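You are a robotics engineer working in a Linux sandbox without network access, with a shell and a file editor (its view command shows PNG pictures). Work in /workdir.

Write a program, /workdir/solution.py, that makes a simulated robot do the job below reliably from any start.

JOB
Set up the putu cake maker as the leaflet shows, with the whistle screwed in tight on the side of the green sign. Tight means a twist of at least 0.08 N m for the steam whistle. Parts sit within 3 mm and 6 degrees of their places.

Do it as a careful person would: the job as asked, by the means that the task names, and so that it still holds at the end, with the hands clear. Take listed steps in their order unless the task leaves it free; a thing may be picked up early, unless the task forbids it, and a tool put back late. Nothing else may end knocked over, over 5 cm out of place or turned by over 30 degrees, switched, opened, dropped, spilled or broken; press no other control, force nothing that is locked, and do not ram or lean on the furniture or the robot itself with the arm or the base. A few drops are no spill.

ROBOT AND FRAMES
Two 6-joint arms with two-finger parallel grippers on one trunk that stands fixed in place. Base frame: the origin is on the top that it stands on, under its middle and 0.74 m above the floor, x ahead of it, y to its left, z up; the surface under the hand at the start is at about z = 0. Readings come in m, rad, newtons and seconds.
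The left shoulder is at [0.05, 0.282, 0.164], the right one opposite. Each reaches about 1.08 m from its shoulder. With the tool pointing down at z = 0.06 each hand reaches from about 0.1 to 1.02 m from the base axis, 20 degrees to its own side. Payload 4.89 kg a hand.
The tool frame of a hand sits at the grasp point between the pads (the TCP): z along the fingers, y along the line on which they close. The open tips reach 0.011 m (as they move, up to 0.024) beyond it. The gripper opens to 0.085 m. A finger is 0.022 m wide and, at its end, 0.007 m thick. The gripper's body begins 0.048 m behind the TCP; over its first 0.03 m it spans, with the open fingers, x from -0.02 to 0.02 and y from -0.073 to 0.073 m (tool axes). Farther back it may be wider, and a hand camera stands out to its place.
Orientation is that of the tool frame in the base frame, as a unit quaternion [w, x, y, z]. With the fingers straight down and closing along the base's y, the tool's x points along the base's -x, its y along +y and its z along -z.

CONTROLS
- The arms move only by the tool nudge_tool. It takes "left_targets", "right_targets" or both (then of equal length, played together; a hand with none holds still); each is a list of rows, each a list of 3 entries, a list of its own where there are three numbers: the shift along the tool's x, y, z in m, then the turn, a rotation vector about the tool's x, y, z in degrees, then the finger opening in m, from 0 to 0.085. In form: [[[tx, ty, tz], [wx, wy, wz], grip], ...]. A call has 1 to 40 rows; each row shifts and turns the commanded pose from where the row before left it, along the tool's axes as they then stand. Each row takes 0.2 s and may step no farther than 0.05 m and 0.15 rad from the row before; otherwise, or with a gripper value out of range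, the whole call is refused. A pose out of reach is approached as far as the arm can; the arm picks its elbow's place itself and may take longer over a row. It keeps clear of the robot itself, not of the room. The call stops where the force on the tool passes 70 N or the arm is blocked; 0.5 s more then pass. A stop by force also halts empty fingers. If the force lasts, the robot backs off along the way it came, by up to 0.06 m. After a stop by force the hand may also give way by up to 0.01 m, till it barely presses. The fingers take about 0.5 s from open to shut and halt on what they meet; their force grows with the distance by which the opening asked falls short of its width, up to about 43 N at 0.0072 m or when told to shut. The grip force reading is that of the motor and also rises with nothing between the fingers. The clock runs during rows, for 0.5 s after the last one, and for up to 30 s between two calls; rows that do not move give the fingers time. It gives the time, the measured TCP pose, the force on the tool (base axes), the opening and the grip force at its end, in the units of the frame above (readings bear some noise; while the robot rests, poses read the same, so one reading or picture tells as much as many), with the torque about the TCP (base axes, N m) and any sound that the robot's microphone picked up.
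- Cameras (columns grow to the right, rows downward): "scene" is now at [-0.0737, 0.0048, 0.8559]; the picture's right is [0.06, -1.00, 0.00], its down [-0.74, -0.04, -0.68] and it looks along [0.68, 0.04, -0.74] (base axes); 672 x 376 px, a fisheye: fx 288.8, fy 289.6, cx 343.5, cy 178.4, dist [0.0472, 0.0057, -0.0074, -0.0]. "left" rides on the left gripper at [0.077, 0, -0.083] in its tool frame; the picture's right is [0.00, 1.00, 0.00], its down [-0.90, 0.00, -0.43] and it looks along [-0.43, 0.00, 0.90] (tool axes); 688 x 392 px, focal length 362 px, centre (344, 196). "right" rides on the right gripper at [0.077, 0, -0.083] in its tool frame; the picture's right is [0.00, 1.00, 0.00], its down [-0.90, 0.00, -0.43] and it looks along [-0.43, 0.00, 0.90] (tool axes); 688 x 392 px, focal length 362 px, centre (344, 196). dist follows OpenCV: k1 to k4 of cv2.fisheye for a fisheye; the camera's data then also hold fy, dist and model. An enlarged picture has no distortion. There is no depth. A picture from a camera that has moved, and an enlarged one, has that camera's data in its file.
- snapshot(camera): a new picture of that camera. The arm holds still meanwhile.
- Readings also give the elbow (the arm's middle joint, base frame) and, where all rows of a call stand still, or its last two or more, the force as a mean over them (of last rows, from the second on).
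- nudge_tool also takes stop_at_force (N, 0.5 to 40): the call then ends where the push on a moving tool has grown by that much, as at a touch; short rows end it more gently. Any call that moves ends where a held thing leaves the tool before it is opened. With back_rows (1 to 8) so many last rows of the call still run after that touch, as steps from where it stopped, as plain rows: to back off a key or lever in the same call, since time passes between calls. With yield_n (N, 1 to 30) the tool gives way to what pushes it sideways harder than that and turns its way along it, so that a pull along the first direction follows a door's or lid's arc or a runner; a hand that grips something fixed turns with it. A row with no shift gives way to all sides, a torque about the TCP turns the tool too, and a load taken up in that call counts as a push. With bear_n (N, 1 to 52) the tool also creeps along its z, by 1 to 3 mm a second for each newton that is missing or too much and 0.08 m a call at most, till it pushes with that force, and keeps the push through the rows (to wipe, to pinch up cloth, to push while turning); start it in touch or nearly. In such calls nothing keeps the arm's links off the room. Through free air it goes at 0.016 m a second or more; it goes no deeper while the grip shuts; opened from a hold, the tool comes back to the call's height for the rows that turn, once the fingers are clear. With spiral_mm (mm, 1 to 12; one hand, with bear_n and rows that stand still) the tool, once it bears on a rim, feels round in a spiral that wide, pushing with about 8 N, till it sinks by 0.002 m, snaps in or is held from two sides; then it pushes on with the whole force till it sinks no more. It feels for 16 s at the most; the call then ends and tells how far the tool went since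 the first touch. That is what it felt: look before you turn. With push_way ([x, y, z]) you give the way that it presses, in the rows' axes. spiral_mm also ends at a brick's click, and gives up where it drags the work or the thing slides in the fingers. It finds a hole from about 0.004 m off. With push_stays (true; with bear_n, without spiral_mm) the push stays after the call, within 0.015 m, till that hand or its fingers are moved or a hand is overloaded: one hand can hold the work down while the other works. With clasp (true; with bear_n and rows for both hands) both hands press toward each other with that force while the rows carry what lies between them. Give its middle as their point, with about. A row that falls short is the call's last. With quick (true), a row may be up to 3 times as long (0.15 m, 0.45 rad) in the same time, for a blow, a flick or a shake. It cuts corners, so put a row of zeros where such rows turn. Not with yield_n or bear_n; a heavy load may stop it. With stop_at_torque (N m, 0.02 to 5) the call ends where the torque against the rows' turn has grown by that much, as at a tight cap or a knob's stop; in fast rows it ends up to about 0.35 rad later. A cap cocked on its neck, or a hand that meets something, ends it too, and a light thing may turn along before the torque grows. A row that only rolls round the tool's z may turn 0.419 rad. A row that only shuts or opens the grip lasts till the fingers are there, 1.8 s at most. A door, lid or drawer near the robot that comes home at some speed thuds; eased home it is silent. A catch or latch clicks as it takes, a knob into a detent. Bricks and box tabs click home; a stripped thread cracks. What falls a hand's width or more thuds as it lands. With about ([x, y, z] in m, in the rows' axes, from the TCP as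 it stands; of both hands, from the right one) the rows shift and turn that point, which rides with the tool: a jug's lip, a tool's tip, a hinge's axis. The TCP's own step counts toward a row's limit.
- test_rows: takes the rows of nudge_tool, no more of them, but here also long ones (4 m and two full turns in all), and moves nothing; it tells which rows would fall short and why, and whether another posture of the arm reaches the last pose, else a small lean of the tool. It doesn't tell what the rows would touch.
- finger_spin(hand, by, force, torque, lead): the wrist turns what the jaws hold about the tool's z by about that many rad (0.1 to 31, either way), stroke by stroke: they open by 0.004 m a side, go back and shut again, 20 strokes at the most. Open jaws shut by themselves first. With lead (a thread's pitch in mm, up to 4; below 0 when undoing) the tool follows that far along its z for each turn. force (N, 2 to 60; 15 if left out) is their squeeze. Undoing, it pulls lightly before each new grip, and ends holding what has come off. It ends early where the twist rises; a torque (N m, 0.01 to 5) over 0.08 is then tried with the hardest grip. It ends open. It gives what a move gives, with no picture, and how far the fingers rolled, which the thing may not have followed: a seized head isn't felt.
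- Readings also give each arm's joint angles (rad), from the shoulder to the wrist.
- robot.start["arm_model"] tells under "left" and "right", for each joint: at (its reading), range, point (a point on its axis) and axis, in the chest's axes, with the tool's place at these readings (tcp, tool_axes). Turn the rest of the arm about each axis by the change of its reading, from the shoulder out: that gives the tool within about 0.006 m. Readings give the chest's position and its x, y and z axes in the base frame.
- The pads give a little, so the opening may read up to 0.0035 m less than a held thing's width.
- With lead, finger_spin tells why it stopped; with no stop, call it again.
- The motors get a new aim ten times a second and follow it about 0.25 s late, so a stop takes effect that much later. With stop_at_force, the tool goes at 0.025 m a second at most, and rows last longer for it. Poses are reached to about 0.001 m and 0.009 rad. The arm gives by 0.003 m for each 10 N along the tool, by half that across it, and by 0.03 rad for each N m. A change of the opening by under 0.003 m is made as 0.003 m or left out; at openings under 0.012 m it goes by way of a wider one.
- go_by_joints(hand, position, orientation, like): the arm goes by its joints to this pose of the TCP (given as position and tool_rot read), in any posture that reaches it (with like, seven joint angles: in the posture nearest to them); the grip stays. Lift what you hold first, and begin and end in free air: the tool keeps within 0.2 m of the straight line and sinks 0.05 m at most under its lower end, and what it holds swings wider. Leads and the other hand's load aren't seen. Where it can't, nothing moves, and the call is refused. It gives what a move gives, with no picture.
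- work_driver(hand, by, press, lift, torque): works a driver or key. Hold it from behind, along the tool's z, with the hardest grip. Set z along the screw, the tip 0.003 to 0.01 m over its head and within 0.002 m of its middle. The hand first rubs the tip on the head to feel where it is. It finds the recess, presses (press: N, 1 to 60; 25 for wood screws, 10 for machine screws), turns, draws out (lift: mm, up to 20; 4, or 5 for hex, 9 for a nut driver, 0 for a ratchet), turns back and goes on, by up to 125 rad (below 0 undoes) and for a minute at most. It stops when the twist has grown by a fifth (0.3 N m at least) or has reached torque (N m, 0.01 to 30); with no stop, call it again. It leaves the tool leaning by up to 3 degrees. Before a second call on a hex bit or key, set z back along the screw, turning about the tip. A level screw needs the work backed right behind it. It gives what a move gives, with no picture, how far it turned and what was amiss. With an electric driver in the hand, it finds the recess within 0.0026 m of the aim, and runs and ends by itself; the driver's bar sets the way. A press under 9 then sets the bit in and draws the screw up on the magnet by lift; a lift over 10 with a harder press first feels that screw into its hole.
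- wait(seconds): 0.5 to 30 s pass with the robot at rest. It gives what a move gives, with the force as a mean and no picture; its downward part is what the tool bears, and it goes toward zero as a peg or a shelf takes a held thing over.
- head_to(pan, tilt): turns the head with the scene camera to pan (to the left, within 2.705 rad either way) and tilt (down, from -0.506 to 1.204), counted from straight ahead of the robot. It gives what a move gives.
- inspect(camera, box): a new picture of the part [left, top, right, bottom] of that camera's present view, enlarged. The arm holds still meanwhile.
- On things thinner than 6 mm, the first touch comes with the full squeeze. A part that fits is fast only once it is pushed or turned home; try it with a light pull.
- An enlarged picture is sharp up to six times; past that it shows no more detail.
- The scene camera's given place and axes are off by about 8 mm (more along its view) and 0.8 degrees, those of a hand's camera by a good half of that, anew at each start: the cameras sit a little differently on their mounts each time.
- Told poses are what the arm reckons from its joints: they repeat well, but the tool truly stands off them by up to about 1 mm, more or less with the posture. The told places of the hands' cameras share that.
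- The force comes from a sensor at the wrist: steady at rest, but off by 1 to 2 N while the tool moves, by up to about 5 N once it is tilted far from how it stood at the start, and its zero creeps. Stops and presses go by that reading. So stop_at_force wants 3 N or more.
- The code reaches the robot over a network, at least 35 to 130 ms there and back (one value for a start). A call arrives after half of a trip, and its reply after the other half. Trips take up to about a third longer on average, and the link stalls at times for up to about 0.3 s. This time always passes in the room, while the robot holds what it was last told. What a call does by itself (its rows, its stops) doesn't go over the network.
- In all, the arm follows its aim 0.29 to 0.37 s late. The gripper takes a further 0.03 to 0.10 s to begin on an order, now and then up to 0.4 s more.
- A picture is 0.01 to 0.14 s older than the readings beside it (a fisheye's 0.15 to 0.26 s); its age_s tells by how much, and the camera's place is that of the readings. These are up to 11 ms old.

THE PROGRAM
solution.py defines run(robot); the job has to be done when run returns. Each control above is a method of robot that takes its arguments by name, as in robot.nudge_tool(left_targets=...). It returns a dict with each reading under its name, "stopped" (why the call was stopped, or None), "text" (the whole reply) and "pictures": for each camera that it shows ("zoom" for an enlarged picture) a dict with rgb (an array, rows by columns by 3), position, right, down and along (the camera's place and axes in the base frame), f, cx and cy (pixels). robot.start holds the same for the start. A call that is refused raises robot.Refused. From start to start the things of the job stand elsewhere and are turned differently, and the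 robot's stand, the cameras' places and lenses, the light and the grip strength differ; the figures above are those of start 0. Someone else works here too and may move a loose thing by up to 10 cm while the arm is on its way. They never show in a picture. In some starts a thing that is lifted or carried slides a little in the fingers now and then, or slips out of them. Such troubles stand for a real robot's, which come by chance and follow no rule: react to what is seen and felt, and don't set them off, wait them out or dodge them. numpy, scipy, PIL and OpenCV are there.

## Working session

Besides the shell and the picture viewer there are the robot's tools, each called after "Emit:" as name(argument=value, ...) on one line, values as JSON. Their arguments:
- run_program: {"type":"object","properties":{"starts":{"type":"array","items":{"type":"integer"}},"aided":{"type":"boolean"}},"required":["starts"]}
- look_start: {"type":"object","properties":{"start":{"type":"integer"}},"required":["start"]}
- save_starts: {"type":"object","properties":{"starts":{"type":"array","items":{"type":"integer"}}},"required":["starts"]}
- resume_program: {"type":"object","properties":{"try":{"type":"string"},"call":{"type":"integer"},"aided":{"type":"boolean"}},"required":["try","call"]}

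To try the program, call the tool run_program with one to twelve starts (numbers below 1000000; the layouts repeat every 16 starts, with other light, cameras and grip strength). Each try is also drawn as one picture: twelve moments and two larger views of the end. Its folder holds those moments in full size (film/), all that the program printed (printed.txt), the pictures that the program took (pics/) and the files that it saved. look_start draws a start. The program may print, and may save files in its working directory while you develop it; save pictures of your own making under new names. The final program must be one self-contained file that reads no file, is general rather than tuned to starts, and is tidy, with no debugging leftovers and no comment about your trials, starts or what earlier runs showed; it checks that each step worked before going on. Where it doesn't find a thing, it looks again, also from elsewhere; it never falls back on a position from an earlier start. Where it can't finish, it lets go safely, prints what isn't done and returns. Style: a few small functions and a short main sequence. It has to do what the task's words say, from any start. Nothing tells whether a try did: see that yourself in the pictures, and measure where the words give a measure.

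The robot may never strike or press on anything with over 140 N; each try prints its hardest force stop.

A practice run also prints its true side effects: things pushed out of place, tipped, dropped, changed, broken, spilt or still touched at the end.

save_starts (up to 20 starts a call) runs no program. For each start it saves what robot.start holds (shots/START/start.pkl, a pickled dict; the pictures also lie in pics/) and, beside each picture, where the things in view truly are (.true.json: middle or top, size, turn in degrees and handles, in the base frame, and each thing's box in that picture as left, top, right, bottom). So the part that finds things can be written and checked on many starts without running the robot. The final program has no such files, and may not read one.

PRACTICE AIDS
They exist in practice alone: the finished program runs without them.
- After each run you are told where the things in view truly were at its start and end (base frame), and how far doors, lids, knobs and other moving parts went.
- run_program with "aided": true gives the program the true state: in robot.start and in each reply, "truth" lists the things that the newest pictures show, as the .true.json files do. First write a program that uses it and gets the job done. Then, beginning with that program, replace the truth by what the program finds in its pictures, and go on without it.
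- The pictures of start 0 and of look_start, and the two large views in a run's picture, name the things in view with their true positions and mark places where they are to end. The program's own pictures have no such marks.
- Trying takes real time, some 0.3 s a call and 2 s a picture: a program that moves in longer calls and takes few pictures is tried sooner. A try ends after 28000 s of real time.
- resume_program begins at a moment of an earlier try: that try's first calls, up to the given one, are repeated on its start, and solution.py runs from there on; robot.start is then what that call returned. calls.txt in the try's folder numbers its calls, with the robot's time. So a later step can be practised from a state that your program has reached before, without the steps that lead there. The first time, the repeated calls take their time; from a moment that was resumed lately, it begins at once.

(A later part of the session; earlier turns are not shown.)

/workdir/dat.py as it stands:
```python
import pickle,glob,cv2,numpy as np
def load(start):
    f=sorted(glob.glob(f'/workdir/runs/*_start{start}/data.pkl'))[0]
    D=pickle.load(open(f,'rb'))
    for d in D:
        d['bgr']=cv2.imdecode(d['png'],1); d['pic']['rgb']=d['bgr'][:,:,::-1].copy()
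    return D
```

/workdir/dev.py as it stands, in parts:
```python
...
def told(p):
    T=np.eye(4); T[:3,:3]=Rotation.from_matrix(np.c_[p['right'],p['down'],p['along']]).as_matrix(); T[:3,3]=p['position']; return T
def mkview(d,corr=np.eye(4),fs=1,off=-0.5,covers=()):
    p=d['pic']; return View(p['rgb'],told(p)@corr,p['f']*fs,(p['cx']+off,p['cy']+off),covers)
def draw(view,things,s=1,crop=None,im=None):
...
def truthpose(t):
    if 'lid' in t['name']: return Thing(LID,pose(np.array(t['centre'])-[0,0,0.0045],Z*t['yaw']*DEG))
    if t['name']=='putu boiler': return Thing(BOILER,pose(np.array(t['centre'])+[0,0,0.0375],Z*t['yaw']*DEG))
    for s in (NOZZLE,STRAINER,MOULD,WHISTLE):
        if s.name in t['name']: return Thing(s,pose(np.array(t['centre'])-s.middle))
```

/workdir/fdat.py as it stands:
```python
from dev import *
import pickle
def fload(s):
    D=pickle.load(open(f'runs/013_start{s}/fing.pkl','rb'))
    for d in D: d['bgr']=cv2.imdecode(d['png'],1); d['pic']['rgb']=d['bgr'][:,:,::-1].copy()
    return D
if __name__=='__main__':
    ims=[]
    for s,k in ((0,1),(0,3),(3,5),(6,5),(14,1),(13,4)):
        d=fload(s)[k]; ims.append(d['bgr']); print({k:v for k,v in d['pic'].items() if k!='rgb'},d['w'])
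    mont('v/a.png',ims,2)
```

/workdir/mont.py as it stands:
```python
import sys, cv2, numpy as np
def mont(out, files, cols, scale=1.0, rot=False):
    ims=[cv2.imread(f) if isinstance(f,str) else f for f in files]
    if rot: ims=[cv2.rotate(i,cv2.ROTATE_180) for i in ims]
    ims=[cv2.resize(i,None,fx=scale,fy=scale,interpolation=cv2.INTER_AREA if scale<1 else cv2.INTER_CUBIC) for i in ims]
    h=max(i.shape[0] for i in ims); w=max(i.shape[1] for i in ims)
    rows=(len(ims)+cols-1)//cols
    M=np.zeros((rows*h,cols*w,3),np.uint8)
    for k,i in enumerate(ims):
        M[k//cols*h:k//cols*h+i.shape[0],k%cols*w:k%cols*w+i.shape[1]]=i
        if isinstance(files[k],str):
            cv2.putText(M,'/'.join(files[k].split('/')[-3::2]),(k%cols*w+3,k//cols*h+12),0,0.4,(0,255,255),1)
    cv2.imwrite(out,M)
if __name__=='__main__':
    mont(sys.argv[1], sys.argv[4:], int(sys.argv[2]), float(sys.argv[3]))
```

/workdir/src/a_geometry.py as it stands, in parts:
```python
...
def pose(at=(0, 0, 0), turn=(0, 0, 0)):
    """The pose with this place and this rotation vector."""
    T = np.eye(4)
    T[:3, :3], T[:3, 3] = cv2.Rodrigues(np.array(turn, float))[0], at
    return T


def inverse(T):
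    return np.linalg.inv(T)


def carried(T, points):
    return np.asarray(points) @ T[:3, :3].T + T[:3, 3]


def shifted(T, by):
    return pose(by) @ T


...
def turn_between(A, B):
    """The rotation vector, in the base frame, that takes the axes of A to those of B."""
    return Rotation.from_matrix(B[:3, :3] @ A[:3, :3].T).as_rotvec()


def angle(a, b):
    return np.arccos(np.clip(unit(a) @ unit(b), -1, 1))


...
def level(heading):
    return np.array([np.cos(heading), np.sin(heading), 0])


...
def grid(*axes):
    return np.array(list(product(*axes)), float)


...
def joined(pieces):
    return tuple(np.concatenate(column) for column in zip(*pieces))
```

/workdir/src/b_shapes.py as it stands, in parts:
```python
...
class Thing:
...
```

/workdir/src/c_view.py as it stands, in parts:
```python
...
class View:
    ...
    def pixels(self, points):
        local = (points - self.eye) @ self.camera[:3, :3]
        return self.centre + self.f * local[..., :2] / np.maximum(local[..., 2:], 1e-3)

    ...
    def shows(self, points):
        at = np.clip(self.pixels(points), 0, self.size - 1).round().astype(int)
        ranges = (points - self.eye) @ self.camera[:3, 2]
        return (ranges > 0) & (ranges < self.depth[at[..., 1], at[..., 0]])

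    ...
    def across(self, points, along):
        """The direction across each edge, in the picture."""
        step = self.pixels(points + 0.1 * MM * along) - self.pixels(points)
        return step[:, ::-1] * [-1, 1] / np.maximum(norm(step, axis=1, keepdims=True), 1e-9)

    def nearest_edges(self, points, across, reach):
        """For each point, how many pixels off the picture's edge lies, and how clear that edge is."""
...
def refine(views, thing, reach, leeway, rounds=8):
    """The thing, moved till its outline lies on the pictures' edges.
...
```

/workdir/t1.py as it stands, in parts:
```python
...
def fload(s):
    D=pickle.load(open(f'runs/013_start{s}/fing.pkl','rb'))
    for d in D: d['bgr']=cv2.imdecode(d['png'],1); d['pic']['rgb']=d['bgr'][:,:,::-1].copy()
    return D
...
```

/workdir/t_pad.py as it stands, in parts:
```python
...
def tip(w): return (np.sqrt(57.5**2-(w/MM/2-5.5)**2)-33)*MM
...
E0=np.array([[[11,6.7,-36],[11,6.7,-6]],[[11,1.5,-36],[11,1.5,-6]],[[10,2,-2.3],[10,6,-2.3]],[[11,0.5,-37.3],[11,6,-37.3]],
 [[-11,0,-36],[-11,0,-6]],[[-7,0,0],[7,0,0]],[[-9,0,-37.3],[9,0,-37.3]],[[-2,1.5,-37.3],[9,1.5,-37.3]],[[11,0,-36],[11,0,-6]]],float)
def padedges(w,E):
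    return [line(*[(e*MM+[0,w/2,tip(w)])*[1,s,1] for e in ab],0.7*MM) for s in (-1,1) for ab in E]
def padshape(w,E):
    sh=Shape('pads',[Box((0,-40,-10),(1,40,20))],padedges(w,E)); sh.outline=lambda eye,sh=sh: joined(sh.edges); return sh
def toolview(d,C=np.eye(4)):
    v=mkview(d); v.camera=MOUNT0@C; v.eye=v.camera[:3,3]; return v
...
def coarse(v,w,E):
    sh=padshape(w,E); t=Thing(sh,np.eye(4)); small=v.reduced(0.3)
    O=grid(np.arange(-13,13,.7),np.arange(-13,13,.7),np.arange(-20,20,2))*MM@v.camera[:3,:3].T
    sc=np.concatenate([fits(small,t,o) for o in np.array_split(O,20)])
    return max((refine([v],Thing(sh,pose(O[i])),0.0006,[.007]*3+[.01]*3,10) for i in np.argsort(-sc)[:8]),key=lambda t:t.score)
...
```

View /workdir/v/a.png

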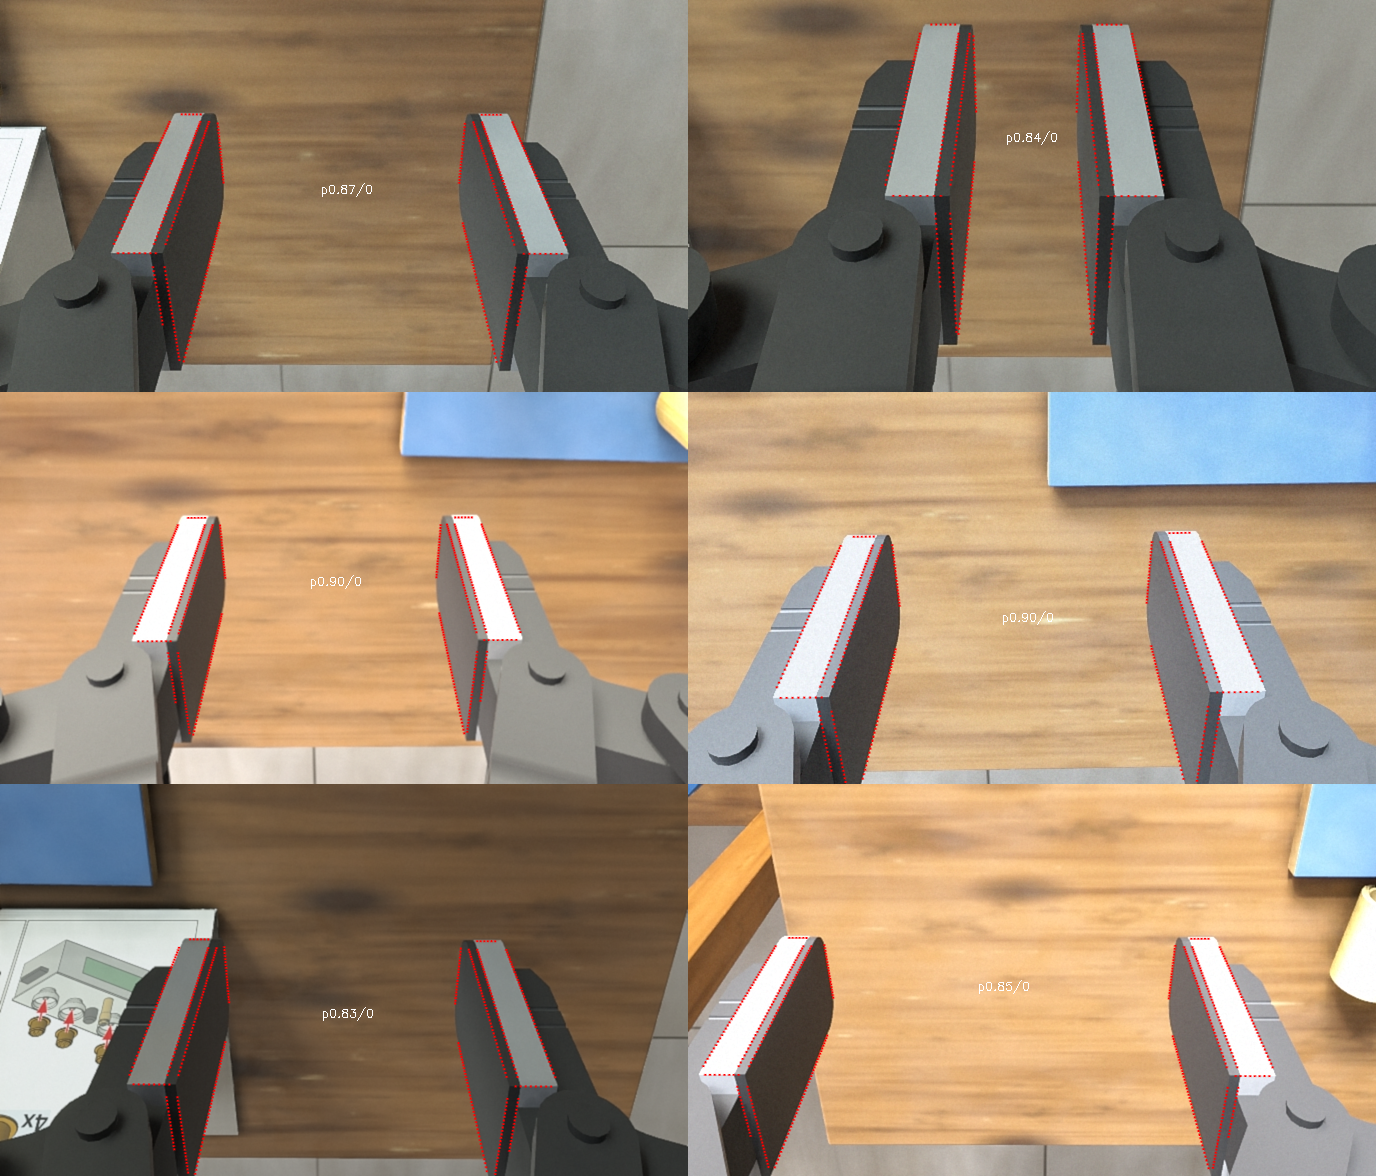

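```bash
cd /workdir; cat > t_pad2.py <<'E'
from t_pad import *
cams=pickle.load(open('cams.pkl','rb'))
def proj(C,f,c,P):
    l=(P-C[:3,3])@C[:3,:3]; return c+f*l[:,:2]/l[:,2:]
NE=len(E0)
for c in cams:
    c['po']=[]; c['views']=[]
    for d in fload(c['s']):
        if d['side']!=c['side'] or d['tag']!='pads': continue
        v=toolview(d); f=coarse(v,d['w'],E0); ed=padedges(d['w'],E0); P,al=joined(ed)
        eid=np.concatenate([np.full(len(e[0]),i%NE) for i,e in enumerate(ed)])
        pts=carried(f.pose,P); ac=v.across(pts,al@f.pose[:3,:3].T); off,cl=v.nearest_edges(pts,ac,1.5); k=(cl>0.3)&(abs(off)<2.5)&v.shows(pts)
        c['po'].append((d['w'],v.f,v.centre,P[k],eid[k],ac[k],((v.pixels(pts)*ac).sum(1)+off)[k])); c['views'].append((v,d['w'],f))
        if f.score<0.75: print('low',c['s'],c['side'],d['w'],f.score)
    c['C0']=inverse(MOUNT0)@inverse(c['views'][1][2].pose)@MOUNT0
pickle.dump([{k:v for k,v in c.items() if k!='views'}|dict(fp=[f.pose for v,w,f in c['views']]) for c in cams],open('cams2.pkl','wb'))
E
cat > t_pad3.py <<'E'
from t_pad import *
cams=pickle.load(open('cams2.pkl','rb'))
def proj(C,f,c,P):
    l=(P-C[:3,3])@C[:3,:3]; return c+f*l[:,:2]/l[:,2:]
# parameters: b,a,tipx(z),root z,front y,tip z,half width, centre x, dz(w) x2, dy(w) x2, tilt
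G=13
def fpts(g,w,P,eid):
    P=P.copy(); s=np.sign(P[:,1]); k=0 if w<0.02 else 1 if w<0.06 else 2
    z0=P[:,2]-tip(w)+0.019; I=lambda *e: np.isin(eid,e)
    P[:,1]+=s*(g[0]*I(0)+g[1]*I(1,7)+g[4]*I(4,5,6,8)+(g[10],0,g[11])[k]+z0*g[12])
    P[:,2]+=g[2]*I(2)+g[3]*I(3,6,7)+g[5]*I(5)+(g[8],0,g[9])[k]
    P[:,0]+=g[7]+g[6]*(1.*I(0,1,3,8)-I(4))
    return P
def cres(g,x,c,lw=0.25):
    C=pose(x[:3],x[3:6]); T=c['lid']@pose(x[6:9],x[9:12])
    r=[lw*((proj(tc@C,f,cc,carried(T,P))*ac).sum(1)-m) for tc,f,cc,P,ac,m in c['obs']]
    r+=[(proj(MOUNT0@C,f,cc,fpts(g,w,P,eid))*ac).sum(1)-m for w,f,cc,P,eid,ac,m in c['po']]
    return np.r_[np.concatenate(r),g[7]*1e4,(Thing(LID,T).middle-c['tr'])*[1e3,1e3,1000]]
x=np.zeros(G+12*len(cams))
for i,c in enumerate(cams): B=c['C0']; x[G+12*i:G+12*i+6]=np.r_[B[:3,3],turn_between(np.eye(4),B)]
for it in range(12):
    H=np.eye(len(x))*1e2; b=np.zeros(len(x))
    for i,c in enumerate(cams):
        idx=np.r_[:G,G+12*i:G+12*i+12]; y=x[idx]; f=lambda y: cres(y[:G],y[G:],c); r=f(y)
        J=np.array([(f(y+1e-6*e)-r)/1e-6 for e in np.eye(len(y))]).T; wt=1/(1+(r/(0.5 if it>4 else 2))**2); wt[-4:]=1
        H[np.ix_(idx,idx)]+=J.T*wt@J; b[idx]-=J.T@(wt*r)
    x=x+np.linalg.solve(H,b)
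print('g',np.round(x[:G]*1e3,2)); out={}; errs=[]
for i,c in enumerate(cams):
    y=x[G+12*i:G+12*i+12]; r=cres(x[:G],y,c); n=sum(len(o[5]) for o in c['obs'])
    T=c['lid']@pose(y[6:9],y[9:12]); out[c['s'],c['side']]=pose(y[:3],y[3:6])
    z=y.copy()
    for it in range(6):
        f=lambda u: cres(x[:G],np.r_[u,y[6:]],c,0)[n:-4]; rr=f(z[:6]); J=np.array([(f(z[:6]+1e-6*e)-rr)/1e-6 for e in np.eye(6)]).T; wt=1/(1+(rr/0.7)**2)
        z[:6]-=np.linalg.solve(J.T*wt@J,J.T@(wt*rr))
    errs.append((z[:6]-y[:6])*np.r_[[1e3]*3,[1/DEG]*3])
    print(c['s'],c['side'][0],'mm',np.round(y[:3]*1e3,1),'deg',np.round(y[3:6]/DEG,2),'lid rms',round(r[:n].std()/.25,2),'pad',np.round(np.percentile(abs(r[n:-4]),[50,90]),2),'lid err',np.round((Thing(LID,T).middle-c['tr'])*1e3,1),'padonly',np.round(errs[-1],2))
print(np.mean(errs,0).round(2),np.std(errs,0).round(2))
pickle.dump(out,open('ba.pkl','wb'))
E
time python3 t_pad2.py; python3 t_pad3.py
```

```text
g [-0.05  0.06  0.41 -0.05  0.01 -0.05 -0.07 -0.   -0.04  0.1   0.   -0.06
 -0.3 ]
0 l mm [0.6 3.9 7.5] deg [ 0.05 -0.08 -0.07] lid rms 0.54 pad [0.32 0.54] lid err [0.1 1.7 1. ] padonly [-0.05 -0.11  0.03 -0.07  0.03 -0.  ]
0 r mm [-4.4 -3.3  6.2] deg [ 0.31 -0.13  0.56] lid rms 0.56 pad [0.17 0.43] lid err [ 0.7  1.  -0.6] padonly [-0.04 -0.04  0.02 -0.02  0.02 -0.  ]
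1 l mm [ 1.3 -0.2  5.6] deg [0.1  0.59 0.07] lid rms 0.37 pad [0.17 0.39] lid err [ 1.1  0.4 -0.1] padonly [-0.02 -0.03  0.01 -0.02  0.01 -0.  ]
1 r mm [-6.7 -5.9  1.2] deg [-0.1   0.23 -0.21] lid rms 0.63 pad [0.4  0.82] lid err [ 0.4 -0.  -0.4] padonly [-0.05 -0.08  0.02 -0.05  0.02 -0.02]
2 l mm [ 2.2 -0.5  4.2] deg [ 0.21 -0.14 -0.34] lid rms 0.51 pad [0.2  0.46] lid err [ 0.8  0.3 -0.2] padonly [ 0.03 -0.06  0.02 -0.03 -0.02  0.  ]
2 r mm [ 3.7  3.7 -2.8] deg [-0.11  0.36  0.2 ] lid rms 0.56 pad [0.47 0.83] lid err [-0.1  1.3 -0.5] padonly [ 0.08  0.34 -0.1   0.2  -0.03  0.01]
3 l mm [-1.5 -0.8  6. ] deg [-0.02 -0.59 -0.11] lid rms 0.47 pad [0.33 0.54] lid err [-0.5 -0.8  0.2] padonly [-0.06 -0.02  0.01 -0.01  0.03 -0.  ]
3 r mm [ 1.5 -0.5 -6.2] deg [-0.33  0.56  0.06] lid rms 0.79 pad [0.32 0.8 ] lid err [-0.3  0.2 -0.1] padonly [ 0.07 -0.   -0.   -0.   -0.03  0.01]
4 l mm [-1.   2.7  6.3] deg [-0.22  0.36 -0.17] lid rms 0.51 pad [0.37 0.71] lid err [-0.7 -0.1 -0.1] padonly [-0.07 -0.15  0.05 -0.09  0.04 -0.01]
4 r mm [-2.5 -1.3 -5.9] deg [0.24 0.02 0.6 ] lid rms 0.65 pad [0.32 0.82] lid err [ 1.8  0.2 -0.9] padonly [-0.09  0.37 -0.14  0.2   0.04 -0.  ]
5 l mm [  5.4   2.9 -11. ] deg [ 0.2  -0.05  0.05] lid rms 0.53 pad [0.22 0.47] lid err [-1.3  0.4 -0. ] padonly [-0.09 -0.16  0.03 -0.08  0.04 -0.01]
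5 r mm [-1.6  2.   1.1] deg [-0.12 -0.39  0.21] lid rms 0.51 pad [0.47 0.87] lid err [-0.2 -0.8 -0.8] padonly [-0.11  0.45 -0.15  0.27  0.04 -0.04]
6 l mm [  0.8  -2.  -10.7] deg [ 0.28 -0.19  0.  ] lid rms 1.01 pad [0.26 0.58] lid err [-0.1  0.3 -2.2] padonly [-0.03  0.02  0.    0.01  0.02 -0.  ]
6 r mm [ 1.6  0.4 13.5] deg [0.34 0.17 0.69] lid rms 0.91 pad [0.2  0.44] lid err [ 0.7 -0.2 -0.7] padonly [ 0.02  0.03 -0.01  0.02 -0.01 -0.  ]
13 l mm [-2.   0.6 -7. ] deg [ 0.22  0.33 -0.15] lid rms 0.64 pad [0.43 0.7 ] lid err [ 1.1 -0.9  0.1] padonly [-0.2  -0.29  0.1  -0.16  0.09 -0.03]
13 r mm [ 6.5 -2.9 -7.8] deg [-0.11 -0.04 -0.09] lid rms 0.58 pad [0.3  0.64] lid err [-0.1 -0.1 -0.5] padonly [-0.11  0.04 -0.03  0.02  0.05 -0.01]
14 l mm [-0.6 -3.9  2.1] deg [ 0.32  0.31 -0.41] lid rms 0.61 pad [0.35 0.58] lid err [-1.6 -0.1 -1. ] padonly [ 0.07  0.03 -0.    0.01 -0.04  0.01]
14 r mm [-0.8  3.4 -8.4] deg [-0.38  0.37  0.05] lid rms 0.67 pad [0.2  0.96] lid err [-0.2 -0.6  0.3] padonly [ 0.01  0.15 -0.04  0.08 -0.01  0.  ]
15 l mm [-1.2  0.8 -2.8] deg [ 0.01  0.32 -0.05] lid rms 0.58 pad [0.25 0.49] lid err [-0.8 -0.7 -0.3] padonly [-0.06 -0.15  0.04 -0.08  0.03 -0.01]
15 r mm [-1.6  3.7 -5.5] deg [0.72 0.16 0.01] lid rms 0.55 pad [0.42 0.77] lid err [ 0.2  0.  -0.8] padonly [-0.06  0.25 -0.09  0.14  0.03 -0.01]
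[-0.04  0.03 -0.01  0.02  0.02 -0.01] [0.07 0.19 0.06 0.11 0.03 0.01]
real	1m15.868s
user	1m8.799s
sys	0m7.211s
```

```bash
cd /workdir
cat > t_prof.py <<'E'
from dev import *
import pickle,sys
ba=pickle.load(open('ba.pkl','rb'))
def closest(d,v,name):
    c=[t for t in d['truth'] if name in t['name']]
    c=sorted(c,key=lambda t: norm(v.pixels(np.array(t['centre']))-v.size/2))
    return c[0] if c and norm(v.pixels(np.array(c[0]['centre']))-v.size/2)<110 else None
def fit(v,t,shape):
    c=[]
    if t['tilt']<3: c=[pose(np.array(t['centre'])-shape.middle)]
    else:
        for a in np.arange(0,360,30):
            T=pose(turn=level(a*DEG)*t['tilt']*DEG); c.append(shifted(T,np.array(t['centre'])-carried(T,shape.middle)))
    return max((refine([v],Thing(shape,T),0.003,[.005,.005,.002]+[.1 if t['tilt']>3 else .01]*3,12) for T in c),key=lambda t:t.score)
def allfits(shape):
    out=[]
    for s in (0,1,2,3,4,5,6,13,14,15):
        for d in load(s):
            if d['tag']!='close': continue
            v=mkview(d,ba[s,d['side']]); t=closest(d,v,shape.name)
            if t: out.append((s,v,t,fit(v,t,shape)))
    return out
if __name__=='__main__':
    shape=globals()[sys.argv[1]]; ims=[]
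    F=allfits(shape)
    for s,v,t,f in F: print(s,t['tilt'],round(angle(f.axis,Z)/DEG,1),round(f.score,2),np.round((f.middle-t['centre'])*1e3,1))
    F=sorted(F,key=lambda x:-x[2]['tilt']); F=[F[i] for i in np.linspace(0,len(F)-1,6).astype(int)]
    for s,v,t,f in F: ims.append(draw(v,[f],2,(f.middle,shape.radius*1.15,460)))
    mont('v/a.png',ims,3)
E
python3 t_prof.py NOZZLE
```

```text
0 0 0.5 0.84 [ 0.6  0.9 -0.5]
1 0 0.4 0.73 [ 1.4  0.3 -0.2]
1 61 60.7 0.68 [1.3 0.2 0.7]
2 0 0.4 0.78 [ 1.4  0.4 -0.5]
3 61 60.8 0.67 [-0.3 -0.4  0.4]
3 0 0.4 0.84 [-0.6 -0.5 -0.4]
4 0 0.3 0.79 [-0.4 -0.7 -0.4]
4 61 61.2 0.64 [-1.4 -0.4  1.2]
5 6 6.5 0.77 [-1.1  0.7  0.1]
5 0 0.3 0.73 [-1.1  0.7 -0.3]
6 0 0.5 0.8 [ 2.2  1.7 -6.4]
13 0 0.6 0.76 [ 1.3 -0.7 -0.6]
13 61 61.2 0.64 [ 1.1 -0.8  0.7]
14 0 0.5 0.83 [-1.2 -0.4 -1. ]
14 48 48.2 0.74 [-1.9 -0.2  0. ]
14 61 59.8 0.61 [-2.5 -0.1  2.2]
15 61 60.8 0.63 [-1.4 -0.7  0.6]
```

View /workdir/v/a.png

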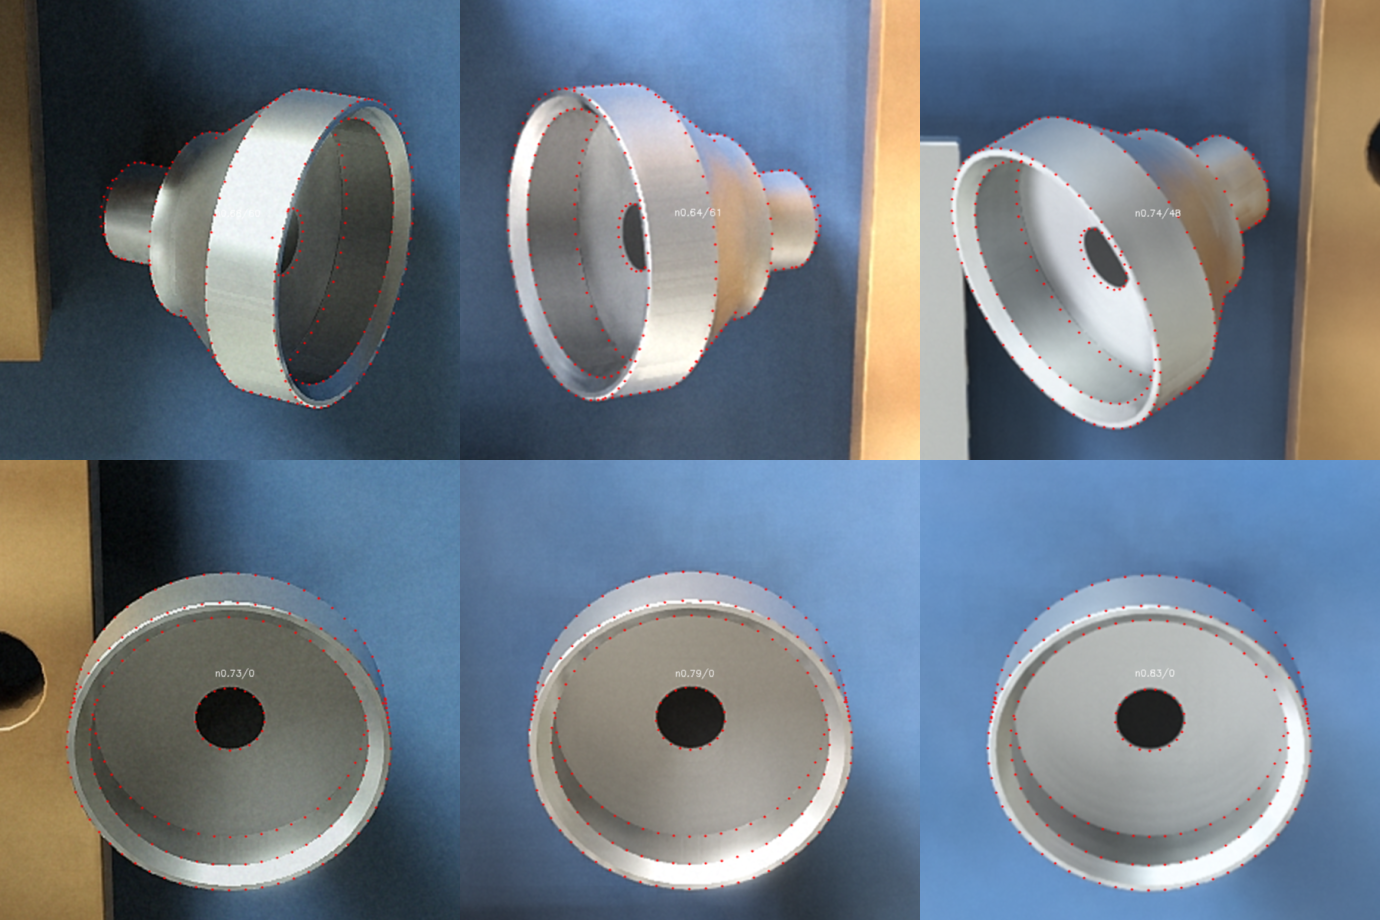

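```bash
cd /workdir; cat > t1.py <<'E'
from t_prof import *
for s in (6,5):
  for d in load(s):
    if d['tag'] not in('close','near'): continue
    v=mkview(d,ba[s,d['side']])
    for shape in (NOZZLE,STRAINER,MOULD):
        t=closest(d,v,shape.name)
        if t and norm(v.pixels(np.array(t['centre']))-v.size/2)<30:
            f=fit(v,t,shape); print(s,d['side'],d['tag'],d['pic']['f'],shape.name,t['centre'],round(f.score,2),np.round((f.middle-t['centre'])*1e3,1),np.round(v.pixels(np.array(t['centre']))-v.pixels(f.middle),1))
E
python3 t1.py
```

```text
6 left near 362.0 nozzle [0.176, 0.036, 0.032] 0.69 [ 0.6  1.4 -3.5] [-1.8  1.3]
6 left close 1213.0 nozzle [0.176, 0.036, 0.032] 0.8 [ 2.2  1.7 -6.4] [-7.2  3.6]
6 left near 362.0 strainer [0.19, 0.178, 0.023] 0.47 [ 0.5  1.8 -1.7] [-2.3  0.4]
6 left near 362.0 nozzle [0.418, -0.154, 0.032] 0.68 [ 0.7  0.4 -4. ] [-0.6  1.4]
6 left near 362.0 strainer [0.334, 0.205, 0.023] 0.5 [ 0.4  1.3 -2.1] [-1.7  0.8]
6 left near 362.0 nozzle [0.31, 0.093, 0.032] 0.75 [ 0.8  0.5 -3.9] [-0.7  1.3]
6 left near 362.0 strainer [0.467, 0.183, 0.023] 0.55 [ 0.5  0.7 -1.6] [-0.8  0.3]
6 left close 1223.5 strainer [0.467, 0.183, 0.023] 0.73 [ 2.   0.6 -5.9] [-2.5  3.2]
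6 left near 362.0 nozzle [0.469, -0.072, 0.032] 0.66 [ 0.  -0.1 -3.1] [0.1 1.7]
6 left near 362.0 strainer [0.417, 0.096, 0.023] 0.49 [ 0.4  1.2 -1.8] [-1.5  0.5]
6 left close 1213.0 strainer [0.417, 0.096, 0.023] 0.73 [ 2.2  1.2 -6.1] [-5.   2.9]
6 right near 362.0 mould [0.181, -0.487, 0.042] 0.8 [-0.2 -0.4 -0.4] [0.6 0.3]
6 right near 362.0 mould [0.332, -0.386, 0.042] 0.78 [0.3 0.  1.3] [-0.  -1.2]
6 right near 362.0 mould [0.408, -0.428, 0.042] 0.79 [-0.3 -1.   1.9] [ 1.4 -0.8]
6 right close 1213.0 mould [0.408, -0.428, 0.042] 0.66 [-1.1 -0.6  2.4] [ 2.9 -0.2]
6 right near 362.0 mould [0.283, -0.571, 0.042] 0.74 [-0.8 -0.4  2.8] [ 0.6 -0.6]
5 left near 362.0 nozzle [0.22, 0.075, 0.034] 0.64 [-1.2  1.  -0.4] [-1.3  1.6]
5 left near 362.0 strainer [0.187, 0.172, 0.023] 0.56 [-0.5  1.1 -0.5] [-1.4  0.8]
5 left near 362.0 nozzle [0.441, 0.234, 0.032] 0.68 [-0.9  0.4 -0.9] [-0.5  1.5]
5 left near 362.0 strainer [0.296, 0.16, 0.023] 0.5 [-0.9  0.6 -0.5] [-0.8  1.3]
5 left near 362.0 nozzle [0.415, 0.05, 0.033] 0.75 [-0.8  0.7  0. ] [-0.9  0.8]
5 left close 1223.5 nozzle [0.415, 0.05, 0.033] 0.77 [-1.1  0.7  0.1] [-3.1  3.8]
5 left near 362.0 strainer [0.346, 0.227, 0.023] 0.54 [-0.6  0.9 -0.3] [-1.1  0.8]
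5 left near 362.0 nozzle [0.494, 0.054, 0.032] 0.71 [-1.5  0.6  0.3] [-0.7  1.6]
5 left close 1213.0 nozzle [0.494, 0.054, 0.032] 0.73 [-1.1  0.7 -0.3] [-2.8  4.7]
5 left near 362.0 strainer [0.364, 0.143, 0.023] 0.54 [-0.7  0.8 -0.7] [-1.   1.2]
5 right near 362.0 mould [0.207, -0.383, 0.042] 0.74 [ 0.4 -0.8  0.8] [ 1.1 -0.6]
5 right near 362.0 mould [0.282, -0.39, 0.042] 0.78 [-0.6 -0.8  1.1] [1.  0.1]
5 right near 362.0 mould [0.327, -0.484, 0.042] 0.8 [-0.2 -0.7  0.7] [0.9 0.2]
5 right near 362.0 mould [0.466, -0.383, 0.042] 0.83 [-0.3 -0.8  1. ] [ 1.  -0.2]
```

```bash
cd /workdir; cat > t_pad4.py <<'E'
from t_pad import *
exec(open('t_pad3.py').read().split('def cres')[0].split('from t_pad import *')[1])
g=np.array([-0.05,0.06,0.41,-0.05,0.01,-0.05,-0.07,0,0,0,0,0,0])*MM
def proj(C,f,c,P,y):
    l=(P-C[:3,3])@C[:3,:3]; u=l[:,:2]/l[:,2:]; return c+f*(1+y[0])*(u*(1+y[1]*(u**2).sum(1,keepdims=True))+y[2:4])
def cres(x,c,use):
    C=pose(x[:3],x[3:6]); T=c['lid']@pose(x[6:9],x[9:12]); y=x[12:]*use
    r=[0.25*((proj(tc@C,f,cc,carried(T,P),y)*ac).sum(1)-m) for tc,f,cc,P,ac,m in c['obs']]
    r+=[(proj(MOUNT0@C,f,cc,fpts(g,w,P,eid),y)*ac).sum(1)-m for w,f,cc,P,eid,ac,m in c['po']]
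    return np.r_[np.concatenate(r),(Thing(LID,T).middle-c['tr'])*[1e3,1e3,1000]]
for c in cams:
    o=[]
    for use in ([1,0,0,0],[1,1,0,0],[1,1,1,1]):
        x=np.zeros(16); B=c['C0']; x[:6]=np.r_[B[:3,3],turn_between(np.eye(4),B)]; f=lambda x: cres(x,c,np.array(use))
        for it in range(10):
            r=f(x); J=np.array([(f(x+1e-6*e)-r)/1e-6 for e in np.eye(16)]).T; wt=1/(1+(r/(0.5 if it>4 else 2))**2); wt[-3:]=1
            x-=np.linalg.solve(J.T*wt@J+np.eye(16)*1e-2,J.T@(wt*r))
        n=sum(len(o[5]) for o in c['obs']); r=f(x)
        o.append('%s lid %.2f pad %.2f z %.1f'%(np.round(x[12:12+sum(use)]*100,2),r[:n].std()*4,np.median(abs(r[n:-3])),r[-1]))
    print(c['s'],c['side'][0],' | '.join(o))
E
python3 t_pad4.py
```

```text
0 l [0.75] lid 0.66 pad 0.45 z 0.4 | [ 0.1  -2.83] lid 0.53 pad 0.28 z 0.7 | [ 0.27 -4.1   0.04 -3.05] lid 0.66 pad 0.20 z 1.0
0 r [-0.01] lid 0.56 pad 0.14 z -0.5 | [-0.04 -0.14] lid 0.57 pad 0.14 z -0.4 | [-0.07 -0.02  0.01  0.28] lid 0.57 pad 0.14 z -0.4
1 l [0.21] lid 0.39 pad 0.27 z -0.3 | [-0.19 -1.64] lid 0.42 pad 0.22 z 0.2 | [-0.09 -2.36  0.15 -1.5 ] lid 0.48 pad 0.17 z 0.2
1 r [0.02] lid 0.63 pad 0.27 z -0.3 | [0.21 1.15] lid 0.65 pad 0.24 z -0.5 | [0.17 2.28 0.38 1.24] lid 0.71 pad 0.23 z -0.7
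2 l [0.23] lid 0.53 pad 0.34 z -0.4 | [-0.29 -2.09] lid 0.56 pad 0.22 z 0.2 | [-0.17 -3.02  0.16 -2.01] lid 0.64 pad 0.18 z 0.3
2 r [-0.14] lid 0.56 pad 0.35 z -0.3 | [0.05 2.53] lid 0.58 pad 0.26 z -0.5 | [-0.19  4.38 -0.43  2.18] lid 0.65 pad 0.18 z -0.6
3 l [0.3] lid 0.54 pad 0.48 z -0.1 | [-0.27 -2.77] lid 0.48 pad 0.32 z 0.7 | [-0.18 -4.04 -0.4  -2.88] lid 0.60 pad 0.26 z 0.8
3 r [0.05] lid 0.79 pad 0.25 z -0.0 | [0.18 1.25] lid 0.83 pad 0.25 z -0.1 | [ 0.15  1.66 -0.07  0.5 ] lid 0.84 pad 0.26 z -0.2
4 l [0.38] lid 0.57 pad 0.53 z -0.5 | [-0.22 -2.91] lid 0.53 pad 0.40 z 0.1 | [-0.06 -4.01 -0.1  -2.71] lid 0.67 pad 0.31 z 0.2
4 r [-0.02] lid 0.66 pad 0.23 z -0.8 | [0.12 1.14] lid 0.65 pad 0.23 z -0.9 | [-0.05  2.63  0.22  1.71] lid 0.68 pad 0.21 z -1.0
5 l [0.37] lid 0.57 pad 0.36 z -0.4 | [ 0.06 -2.63] lid 0.51 pad 0.26 z -0.1 | [ 0.22 -4.35  0.62 -2.7 ] lid 0.63 pad 0.19 z 0.1
5 r [-0.16] lid 0.51 pad 0.35 z -0.5 | [0.05 2.17] lid 0.53 pad 0.26 z -0.7 | [-0.13  3.9   0.27  2.12] lid 0.67 pad 0.18 z -0.8
6 l [-0.08] lid 0.96 pad 0.42 z -2.1 | [-1.24 -3.95] lid 0.60 pad 0.33 z -1.5 | [-1.07 -6.09  0.05 -4.1 ] lid 0.60 pad 0.25 z -1.0
6 r [0.1] lid 0.91 pad 0.13 z -0.7 | [0.1  0.01] lid 0.91 pad 0.13 z -0.7 | [ 0.11 -0.01 -0.02 -0.04] lid 0.91 pad 0.13 z -0.7
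13 l [0.31] lid 0.68 pad 0.56 z -0.2 | [ 0.03 -4.27] lid 0.64 pad 0.36 z 0.0 | [ 0.23 -5.97 -0.38 -3.64] lid 0.75 pad 0.31 z 0.2
13 r [0.09] lid 0.59 pad 0.21 z -0.5 | [0.18 0.82] lid 0.61 pad 0.21 z -0.6 | [ 0.17  1.45 -0.32  0.44] lid 0.62 pad 0.18 z -0.7
14 l [0.22] lid 0.62 pad 0.36 z -1.2 | [ 0.1  -0.92] lid 0.61 pad 0.39 z -1.0 | [ 0.22 -1.56 -0.07 -1.35] lid 0.62 pad 0.39 z -1.0
14 r [-0.09] lid 0.65 pad 0.12 z 0.5 | [-0.05  0.47] lid 0.66 pad 0.13 z 0.5 | [-0.08  0.8  -0.01  0.38] lid 0.67 pad 0.13 z 0.4
15 l [0.45] lid 0.62 pad 0.38 z -0.7 | [-0.06 -2.69] lid 0.55 pad 0.26 z -0.5 | [ 0.06 -4.1  -0.11 -2.89] lid 0.66 pad 0.21 z -0.1
15 r [0.05] lid 0.56 pad 0.32 z -0.8 | [0.35 2.74] lid 0.63 pad 0.22 z -1.0 | [0.18 4.1  0.14 1.63] lid 0.71 pad 0.18 z -1.0
```

```bash
cd /workdir; cat > t1.py <<'E'
from t_prof import *
for s in (6,5,0):
  for d in load(s):
    v=mkview(d,ba[s,d['side']])
    if d['tag']=='lid':
        t=[t for t in d['truth'] if 'lid' in t['name']][0]; f=truthpose(t)
        f=max((refine([v],Thing(LID,shifted(f.pose,o)),0.008,[.05]*3+[.1]*3,14) for o in grid([-.003,.003],[-.003,.003],[0])),key=lambda t:t.score)
        e=f.middle-t['centre']; print(s,d['side'][0],'lid',round(f.score,2),np.round(e*1e3,1),'along %.1f'%(e@v.camera[:3,2]*1e3),np.round(d['q'],1))
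    if d['tag'] in('tile','close') and d['side']=='left':
        for t in d['truth']:
            if 'nozzle' in t['name'] and t['tilt']<2:
                f=refine([v],truthpose(t),0.003,[.05]*3+[.01]*3,14); e=f.middle-t['centre']
                if f.score>0.6: print(s,d['tag'],round(f.score,2),'dist %.2f'%norm(f.middle-v.eye),np.round(e*1e3,1),'along %.1f'%(e@v.camera[:3,2]*1e3))
E
python3 t1.py
```

```text
6 tile 0.74 dist 0.47 [-1.3  0.9 -7.5] along 7.5
6 l lid 0.69 [ 1.9  0.6 -5.9] along 6.1 [0.9 0.8 0.  0.4 1.3 1.6 0.9]
6 l lid 0.69 [ 0.6 -1.2 -6. ] along 6.0 [ 0.8  0.6  0.   0.8  1.4  1.6 -0.2]
6 l lid 0.64 [-0.4 -1.2 -7.1] along 7.0 [0.6 0.7 0.  0.8 1.4 1.1 0.6]
6 close 0.8 dist 0.29 [ 2.4  1.7 -6.8] along 7.2
6 r lid 0.67 [ 1.2  0.7 -0.1] along 0.6 [-0.  -0.3  0.   1.9  1.6  1.6 -0. ]
6 r lid 0.66 [ 1.2 -0.9  0.1] along -0.2 [-0.3 -0.3  0.   1.8  1.6  1.6 -1.3]
6 r lid 0.7 [ 0.3 -0.4 -0.3] along 0.5 [ 0.2 -0.1  0.   1.7  1.6  1.6  1.2]
6 r lid 0.62 [ 0.6 -0.7  0.5] along -0.6 [-0.4  0.1  0.   1.5  1.1  1.4 -0.4]
6 r lid 0.62 [ 0.   0.3 -0.2] along 0.1 [0.3 0.3 0.  1.3 1.1 1.8 0.3]
6 r lid 0.64 [ 0.9 -0.6 -0.3] along -0.3 [-0.2  0.3  0.   1.2  1.2  1.6 -1.8]
5 tile 0.75 dist 0.49 [-1.   0.3  0.2] along -0.2
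5 tile 0.65 dist 0.47 [-0.3  0.3 -5.2] along 5.2
5 tile 0.61 dist 0.50 [-1.5  0.7  0.6] along -0.6
5 l lid 0.74 [-1.4  0.5  0. ] along -0.6 [0.9 0.3 0.  1.3 1.6 1.6 0.9]
5 l lid 0.63 [-1.6  0.2  0.2] along -0.5 [0.9 0.5 0.  1.  1.5 1.6 2. ]
5 l lid 0.59 [-1.7  0.3  1. ] along -1.4 [ 0.7  0.1  0.   1.5  1.6  1.6 -0.3]
5 l lid 0.61 [-1.3  0.7  0.9] along -1.2 [0.4 0.2 0.  1.5 1.5 1.1 0.4]
5 close 0.73 dist 0.29 [-1.1  0.7 -0.3] along -0.2
5 r lid 0.78 [-0.1 -0.5 -0.8] along 0.7 [ 0.5 -0.3  0.   1.9  1.6  1.6  0.5]
5 r lid 0.65 [-0.  -0.8 -1.1] along 0.7 [ 0.2 -0.3  0.   1.9  1.6  1.6 -0.9]
5 r lid 0.62 [-0.3 -0.8 -0.5] along 0.7 [ 0.6 -0.   0.   1.7  1.6  1.6  1.6]
5 r lid 0.66 [-0.3 -0.9 -0.8] along 0.4 [-0.1 -0.1  0.   1.7  1.2  1.3 -0.1]
5 r lid 0.64 [-0.5 -0.7 -0.1] along 0.3 [0.6 0.4 0.  1.1 1.  1.7 0.6]
5 r lid 0.62 [ 0.1 -1.5 -0.1] along -0.6 [ 0.1  0.2  0.   1.4  1.3  1.5 -1.5]
0 tile 0.66 dist 0.46 [-0.3  0.7 -3.5] along 3.5
0 tile 0.76 dist 0.46 [ 0.2  1.  -0.9] along 0.9
0 tile 0.65 dist 0.45 [1.  1.7 1.4] along -1.4
0 tile 0.76 dist 0.44 [ 0.6  1.  -0.7] along 0.7
0 tile 0.76 dist 0.45 [ 0.2  1.4 -0.4] along 0.4
0 tile 0.72 dist 0.44 [-0.2  1.2 -0.7] along 0.7
0 l lid 0.66 [-0.1  1.3  1.8] along -1.6 [0.8 0.5 0.  0.9 1.5 1.6 0.8]
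0 l lid 0.67 [-0.   1.7  1.1] along -0.4 [0.9 1.  0.  0.1 1.1 1.6 1.9]
0 l lid 0.68 [0.  2.1 1.9] along -2.5 [ 0.7  0.4  0.   1.1  1.5  1.6 -0.4]
0 l lid 0.64 [-0.2  2.4  2.3] along -3.0 [0.5 0.5 0.  1.1 1.4 1.1 0.4]
0 close 0.84 dist 0.27 [ 0.6  0.9 -0.5] along 0.7
0 r lid 0.73 [0.5 1.1 0.4] along -0.2 [ 0.2 -0.2  0.   1.8  1.6  1.6  0.2]
0 r lid 0.71 [0.5 1.1 0. ] along 0.5 [ 0.  -0.2  0.   1.8  1.6  1.6 -1. ]
0 r lid 0.73 [0.8 1.3 0.2] along -0.5 [0.4 0.  0.  1.6 1.6 1.6 1.4]
0 r lid 0.65 [0.5 0.3 0.2] along -0.1 [-0.2  0.1  0.   1.5  1.2  1.3 -0.2]
0 r lid 0.7 [ 0.3  1.2 -0.5] along 0.1 [0.4 0.5 0.  1.  1.  1.7 0.5]
0 r lid 0.7 [ 0.7  0.8 -0.7] along 0.7 [-0.   0.4  0.   1.1  1.2  1.6 -1.6]
```

```bash
cd /workdir; cat > t1.py <<'E'
from t_pad import *
ba=pickle.load(open('ba.pkl','rb'))
for s in (0,1,2,3,4,5,6,13,14,15):
  for side in ('left','right'):
    ms=[]
    for d in load(s):
        if d['side']==side:
            T=np.eye(4); T[:3,:3]=d['R']; T[:3,3]=d['p']; M=inverse(T)@told(d['pic']); ms.append(np.r_[M[:3,3]*1e3,turn_between(MOUNT0,M)/DEG])
    print(s,side,np.mean(ms,0).round(2),np.std(ms,0).round(2).max())
ims=[]
for d in fload(6)[:3]+fload(5)[:3]:
    v=toolview(d,ba[6 if len(ims)<3 else 5,'left']); ims.append(draw(v,[Thing(padshape(d['w'],E0),np.eye(4))]))
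mont('v/a.png',[ims[i] for i in (0,3,1,4,2,5)],2)
E
python3 t1.py
```

```text
0 left [ 7.740e+01  8.300e-01 -8.338e+01  1.000e-02  1.000e-02  1.000e-02] 0.4
0 right [ 7.664e+01  5.000e-02 -8.327e+01  1.000e-02  3.000e-02  0.000e+00] 0.38
1 left [ 7.636e+01  6.600e-01 -8.346e+01 -0.000e+00  3.000e-02  1.000e-02] 0.37
1 right [ 7.67e+01 -8.00e-02 -8.32e+01  2.00e-02  4.00e-02  2.00e-02] 0.35
2 left [ 7.587e+01 -4.100e-01 -8.365e+01 -4.000e-02  1.000e-01  1.000e-02] 0.38
2 right [ 7.691e+01 -2.200e-01 -8.316e+01 -8.000e-02  1.300e-01  2.000e-02] 0.35
3 left [ 7.782e+01 -6.800e-01 -8.344e+01 -1.000e-02  6.000e-02  2.000e-02] 0.38
3 right [ 7.688e+01  1.300e-01 -8.312e+01  2.000e-02  4.000e-02  2.000e-02] 0.3
4 left [ 7.760e+01 -5.500e-01 -8.336e+01  1.000e-02  4.000e-02 -4.000e-02] 0.28
4 right [ 7.687e+01  4.000e-02 -8.315e+01  4.000e-02  3.000e-02 -6.000e-02] 0.26
5 left [ 7.787e+01  1.040e+00 -8.341e+01  1.500e-01  1.300e-01 -8.000e-02] 0.49
5 right [ 7.669e+01  8.000e-02 -8.329e+01  1.300e-01  1.400e-01 -3.000e-02] 0.28
6 left [ 7.523e+01  4.600e-01 -7.766e+01 -9.000e-02 -2.000e-02  1.100e-01] 0.27
6 right [ 7.677e+01  1.300e-01 -8.324e+01 -6.000e-02 -0.000e+00  9.000e-02] 0.2
13 left [ 7.612e+01 -1.050e+00 -8.372e+01  1.000e-02  7.000e-02 -8.000e-02] 0.51
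13 right [ 7.708e+01  1.000e-01 -8.311e+01  5.000e-02  5.000e-02 -6.000e-02] 0.21
14 left [ 7.773e+01  5.100e-01 -8.327e+01  2.000e-02  3.000e-02  1.100e-01] 0.42
14 right [ 7.675e+01  2.400e-01 -8.317e+01  3.000e-02  4.000e-02  1.000e-01] 0.32
15 left [ 7.747e+01 -5.100e-01 -8.343e+01  8.000e-02  1.100e-01  0.000e+00] 0.34
15 right [ 7.694e+01  6.000e-02 -8.314e+01  6.000e-02  1.000e-01  1.000e-02] 0.3
```

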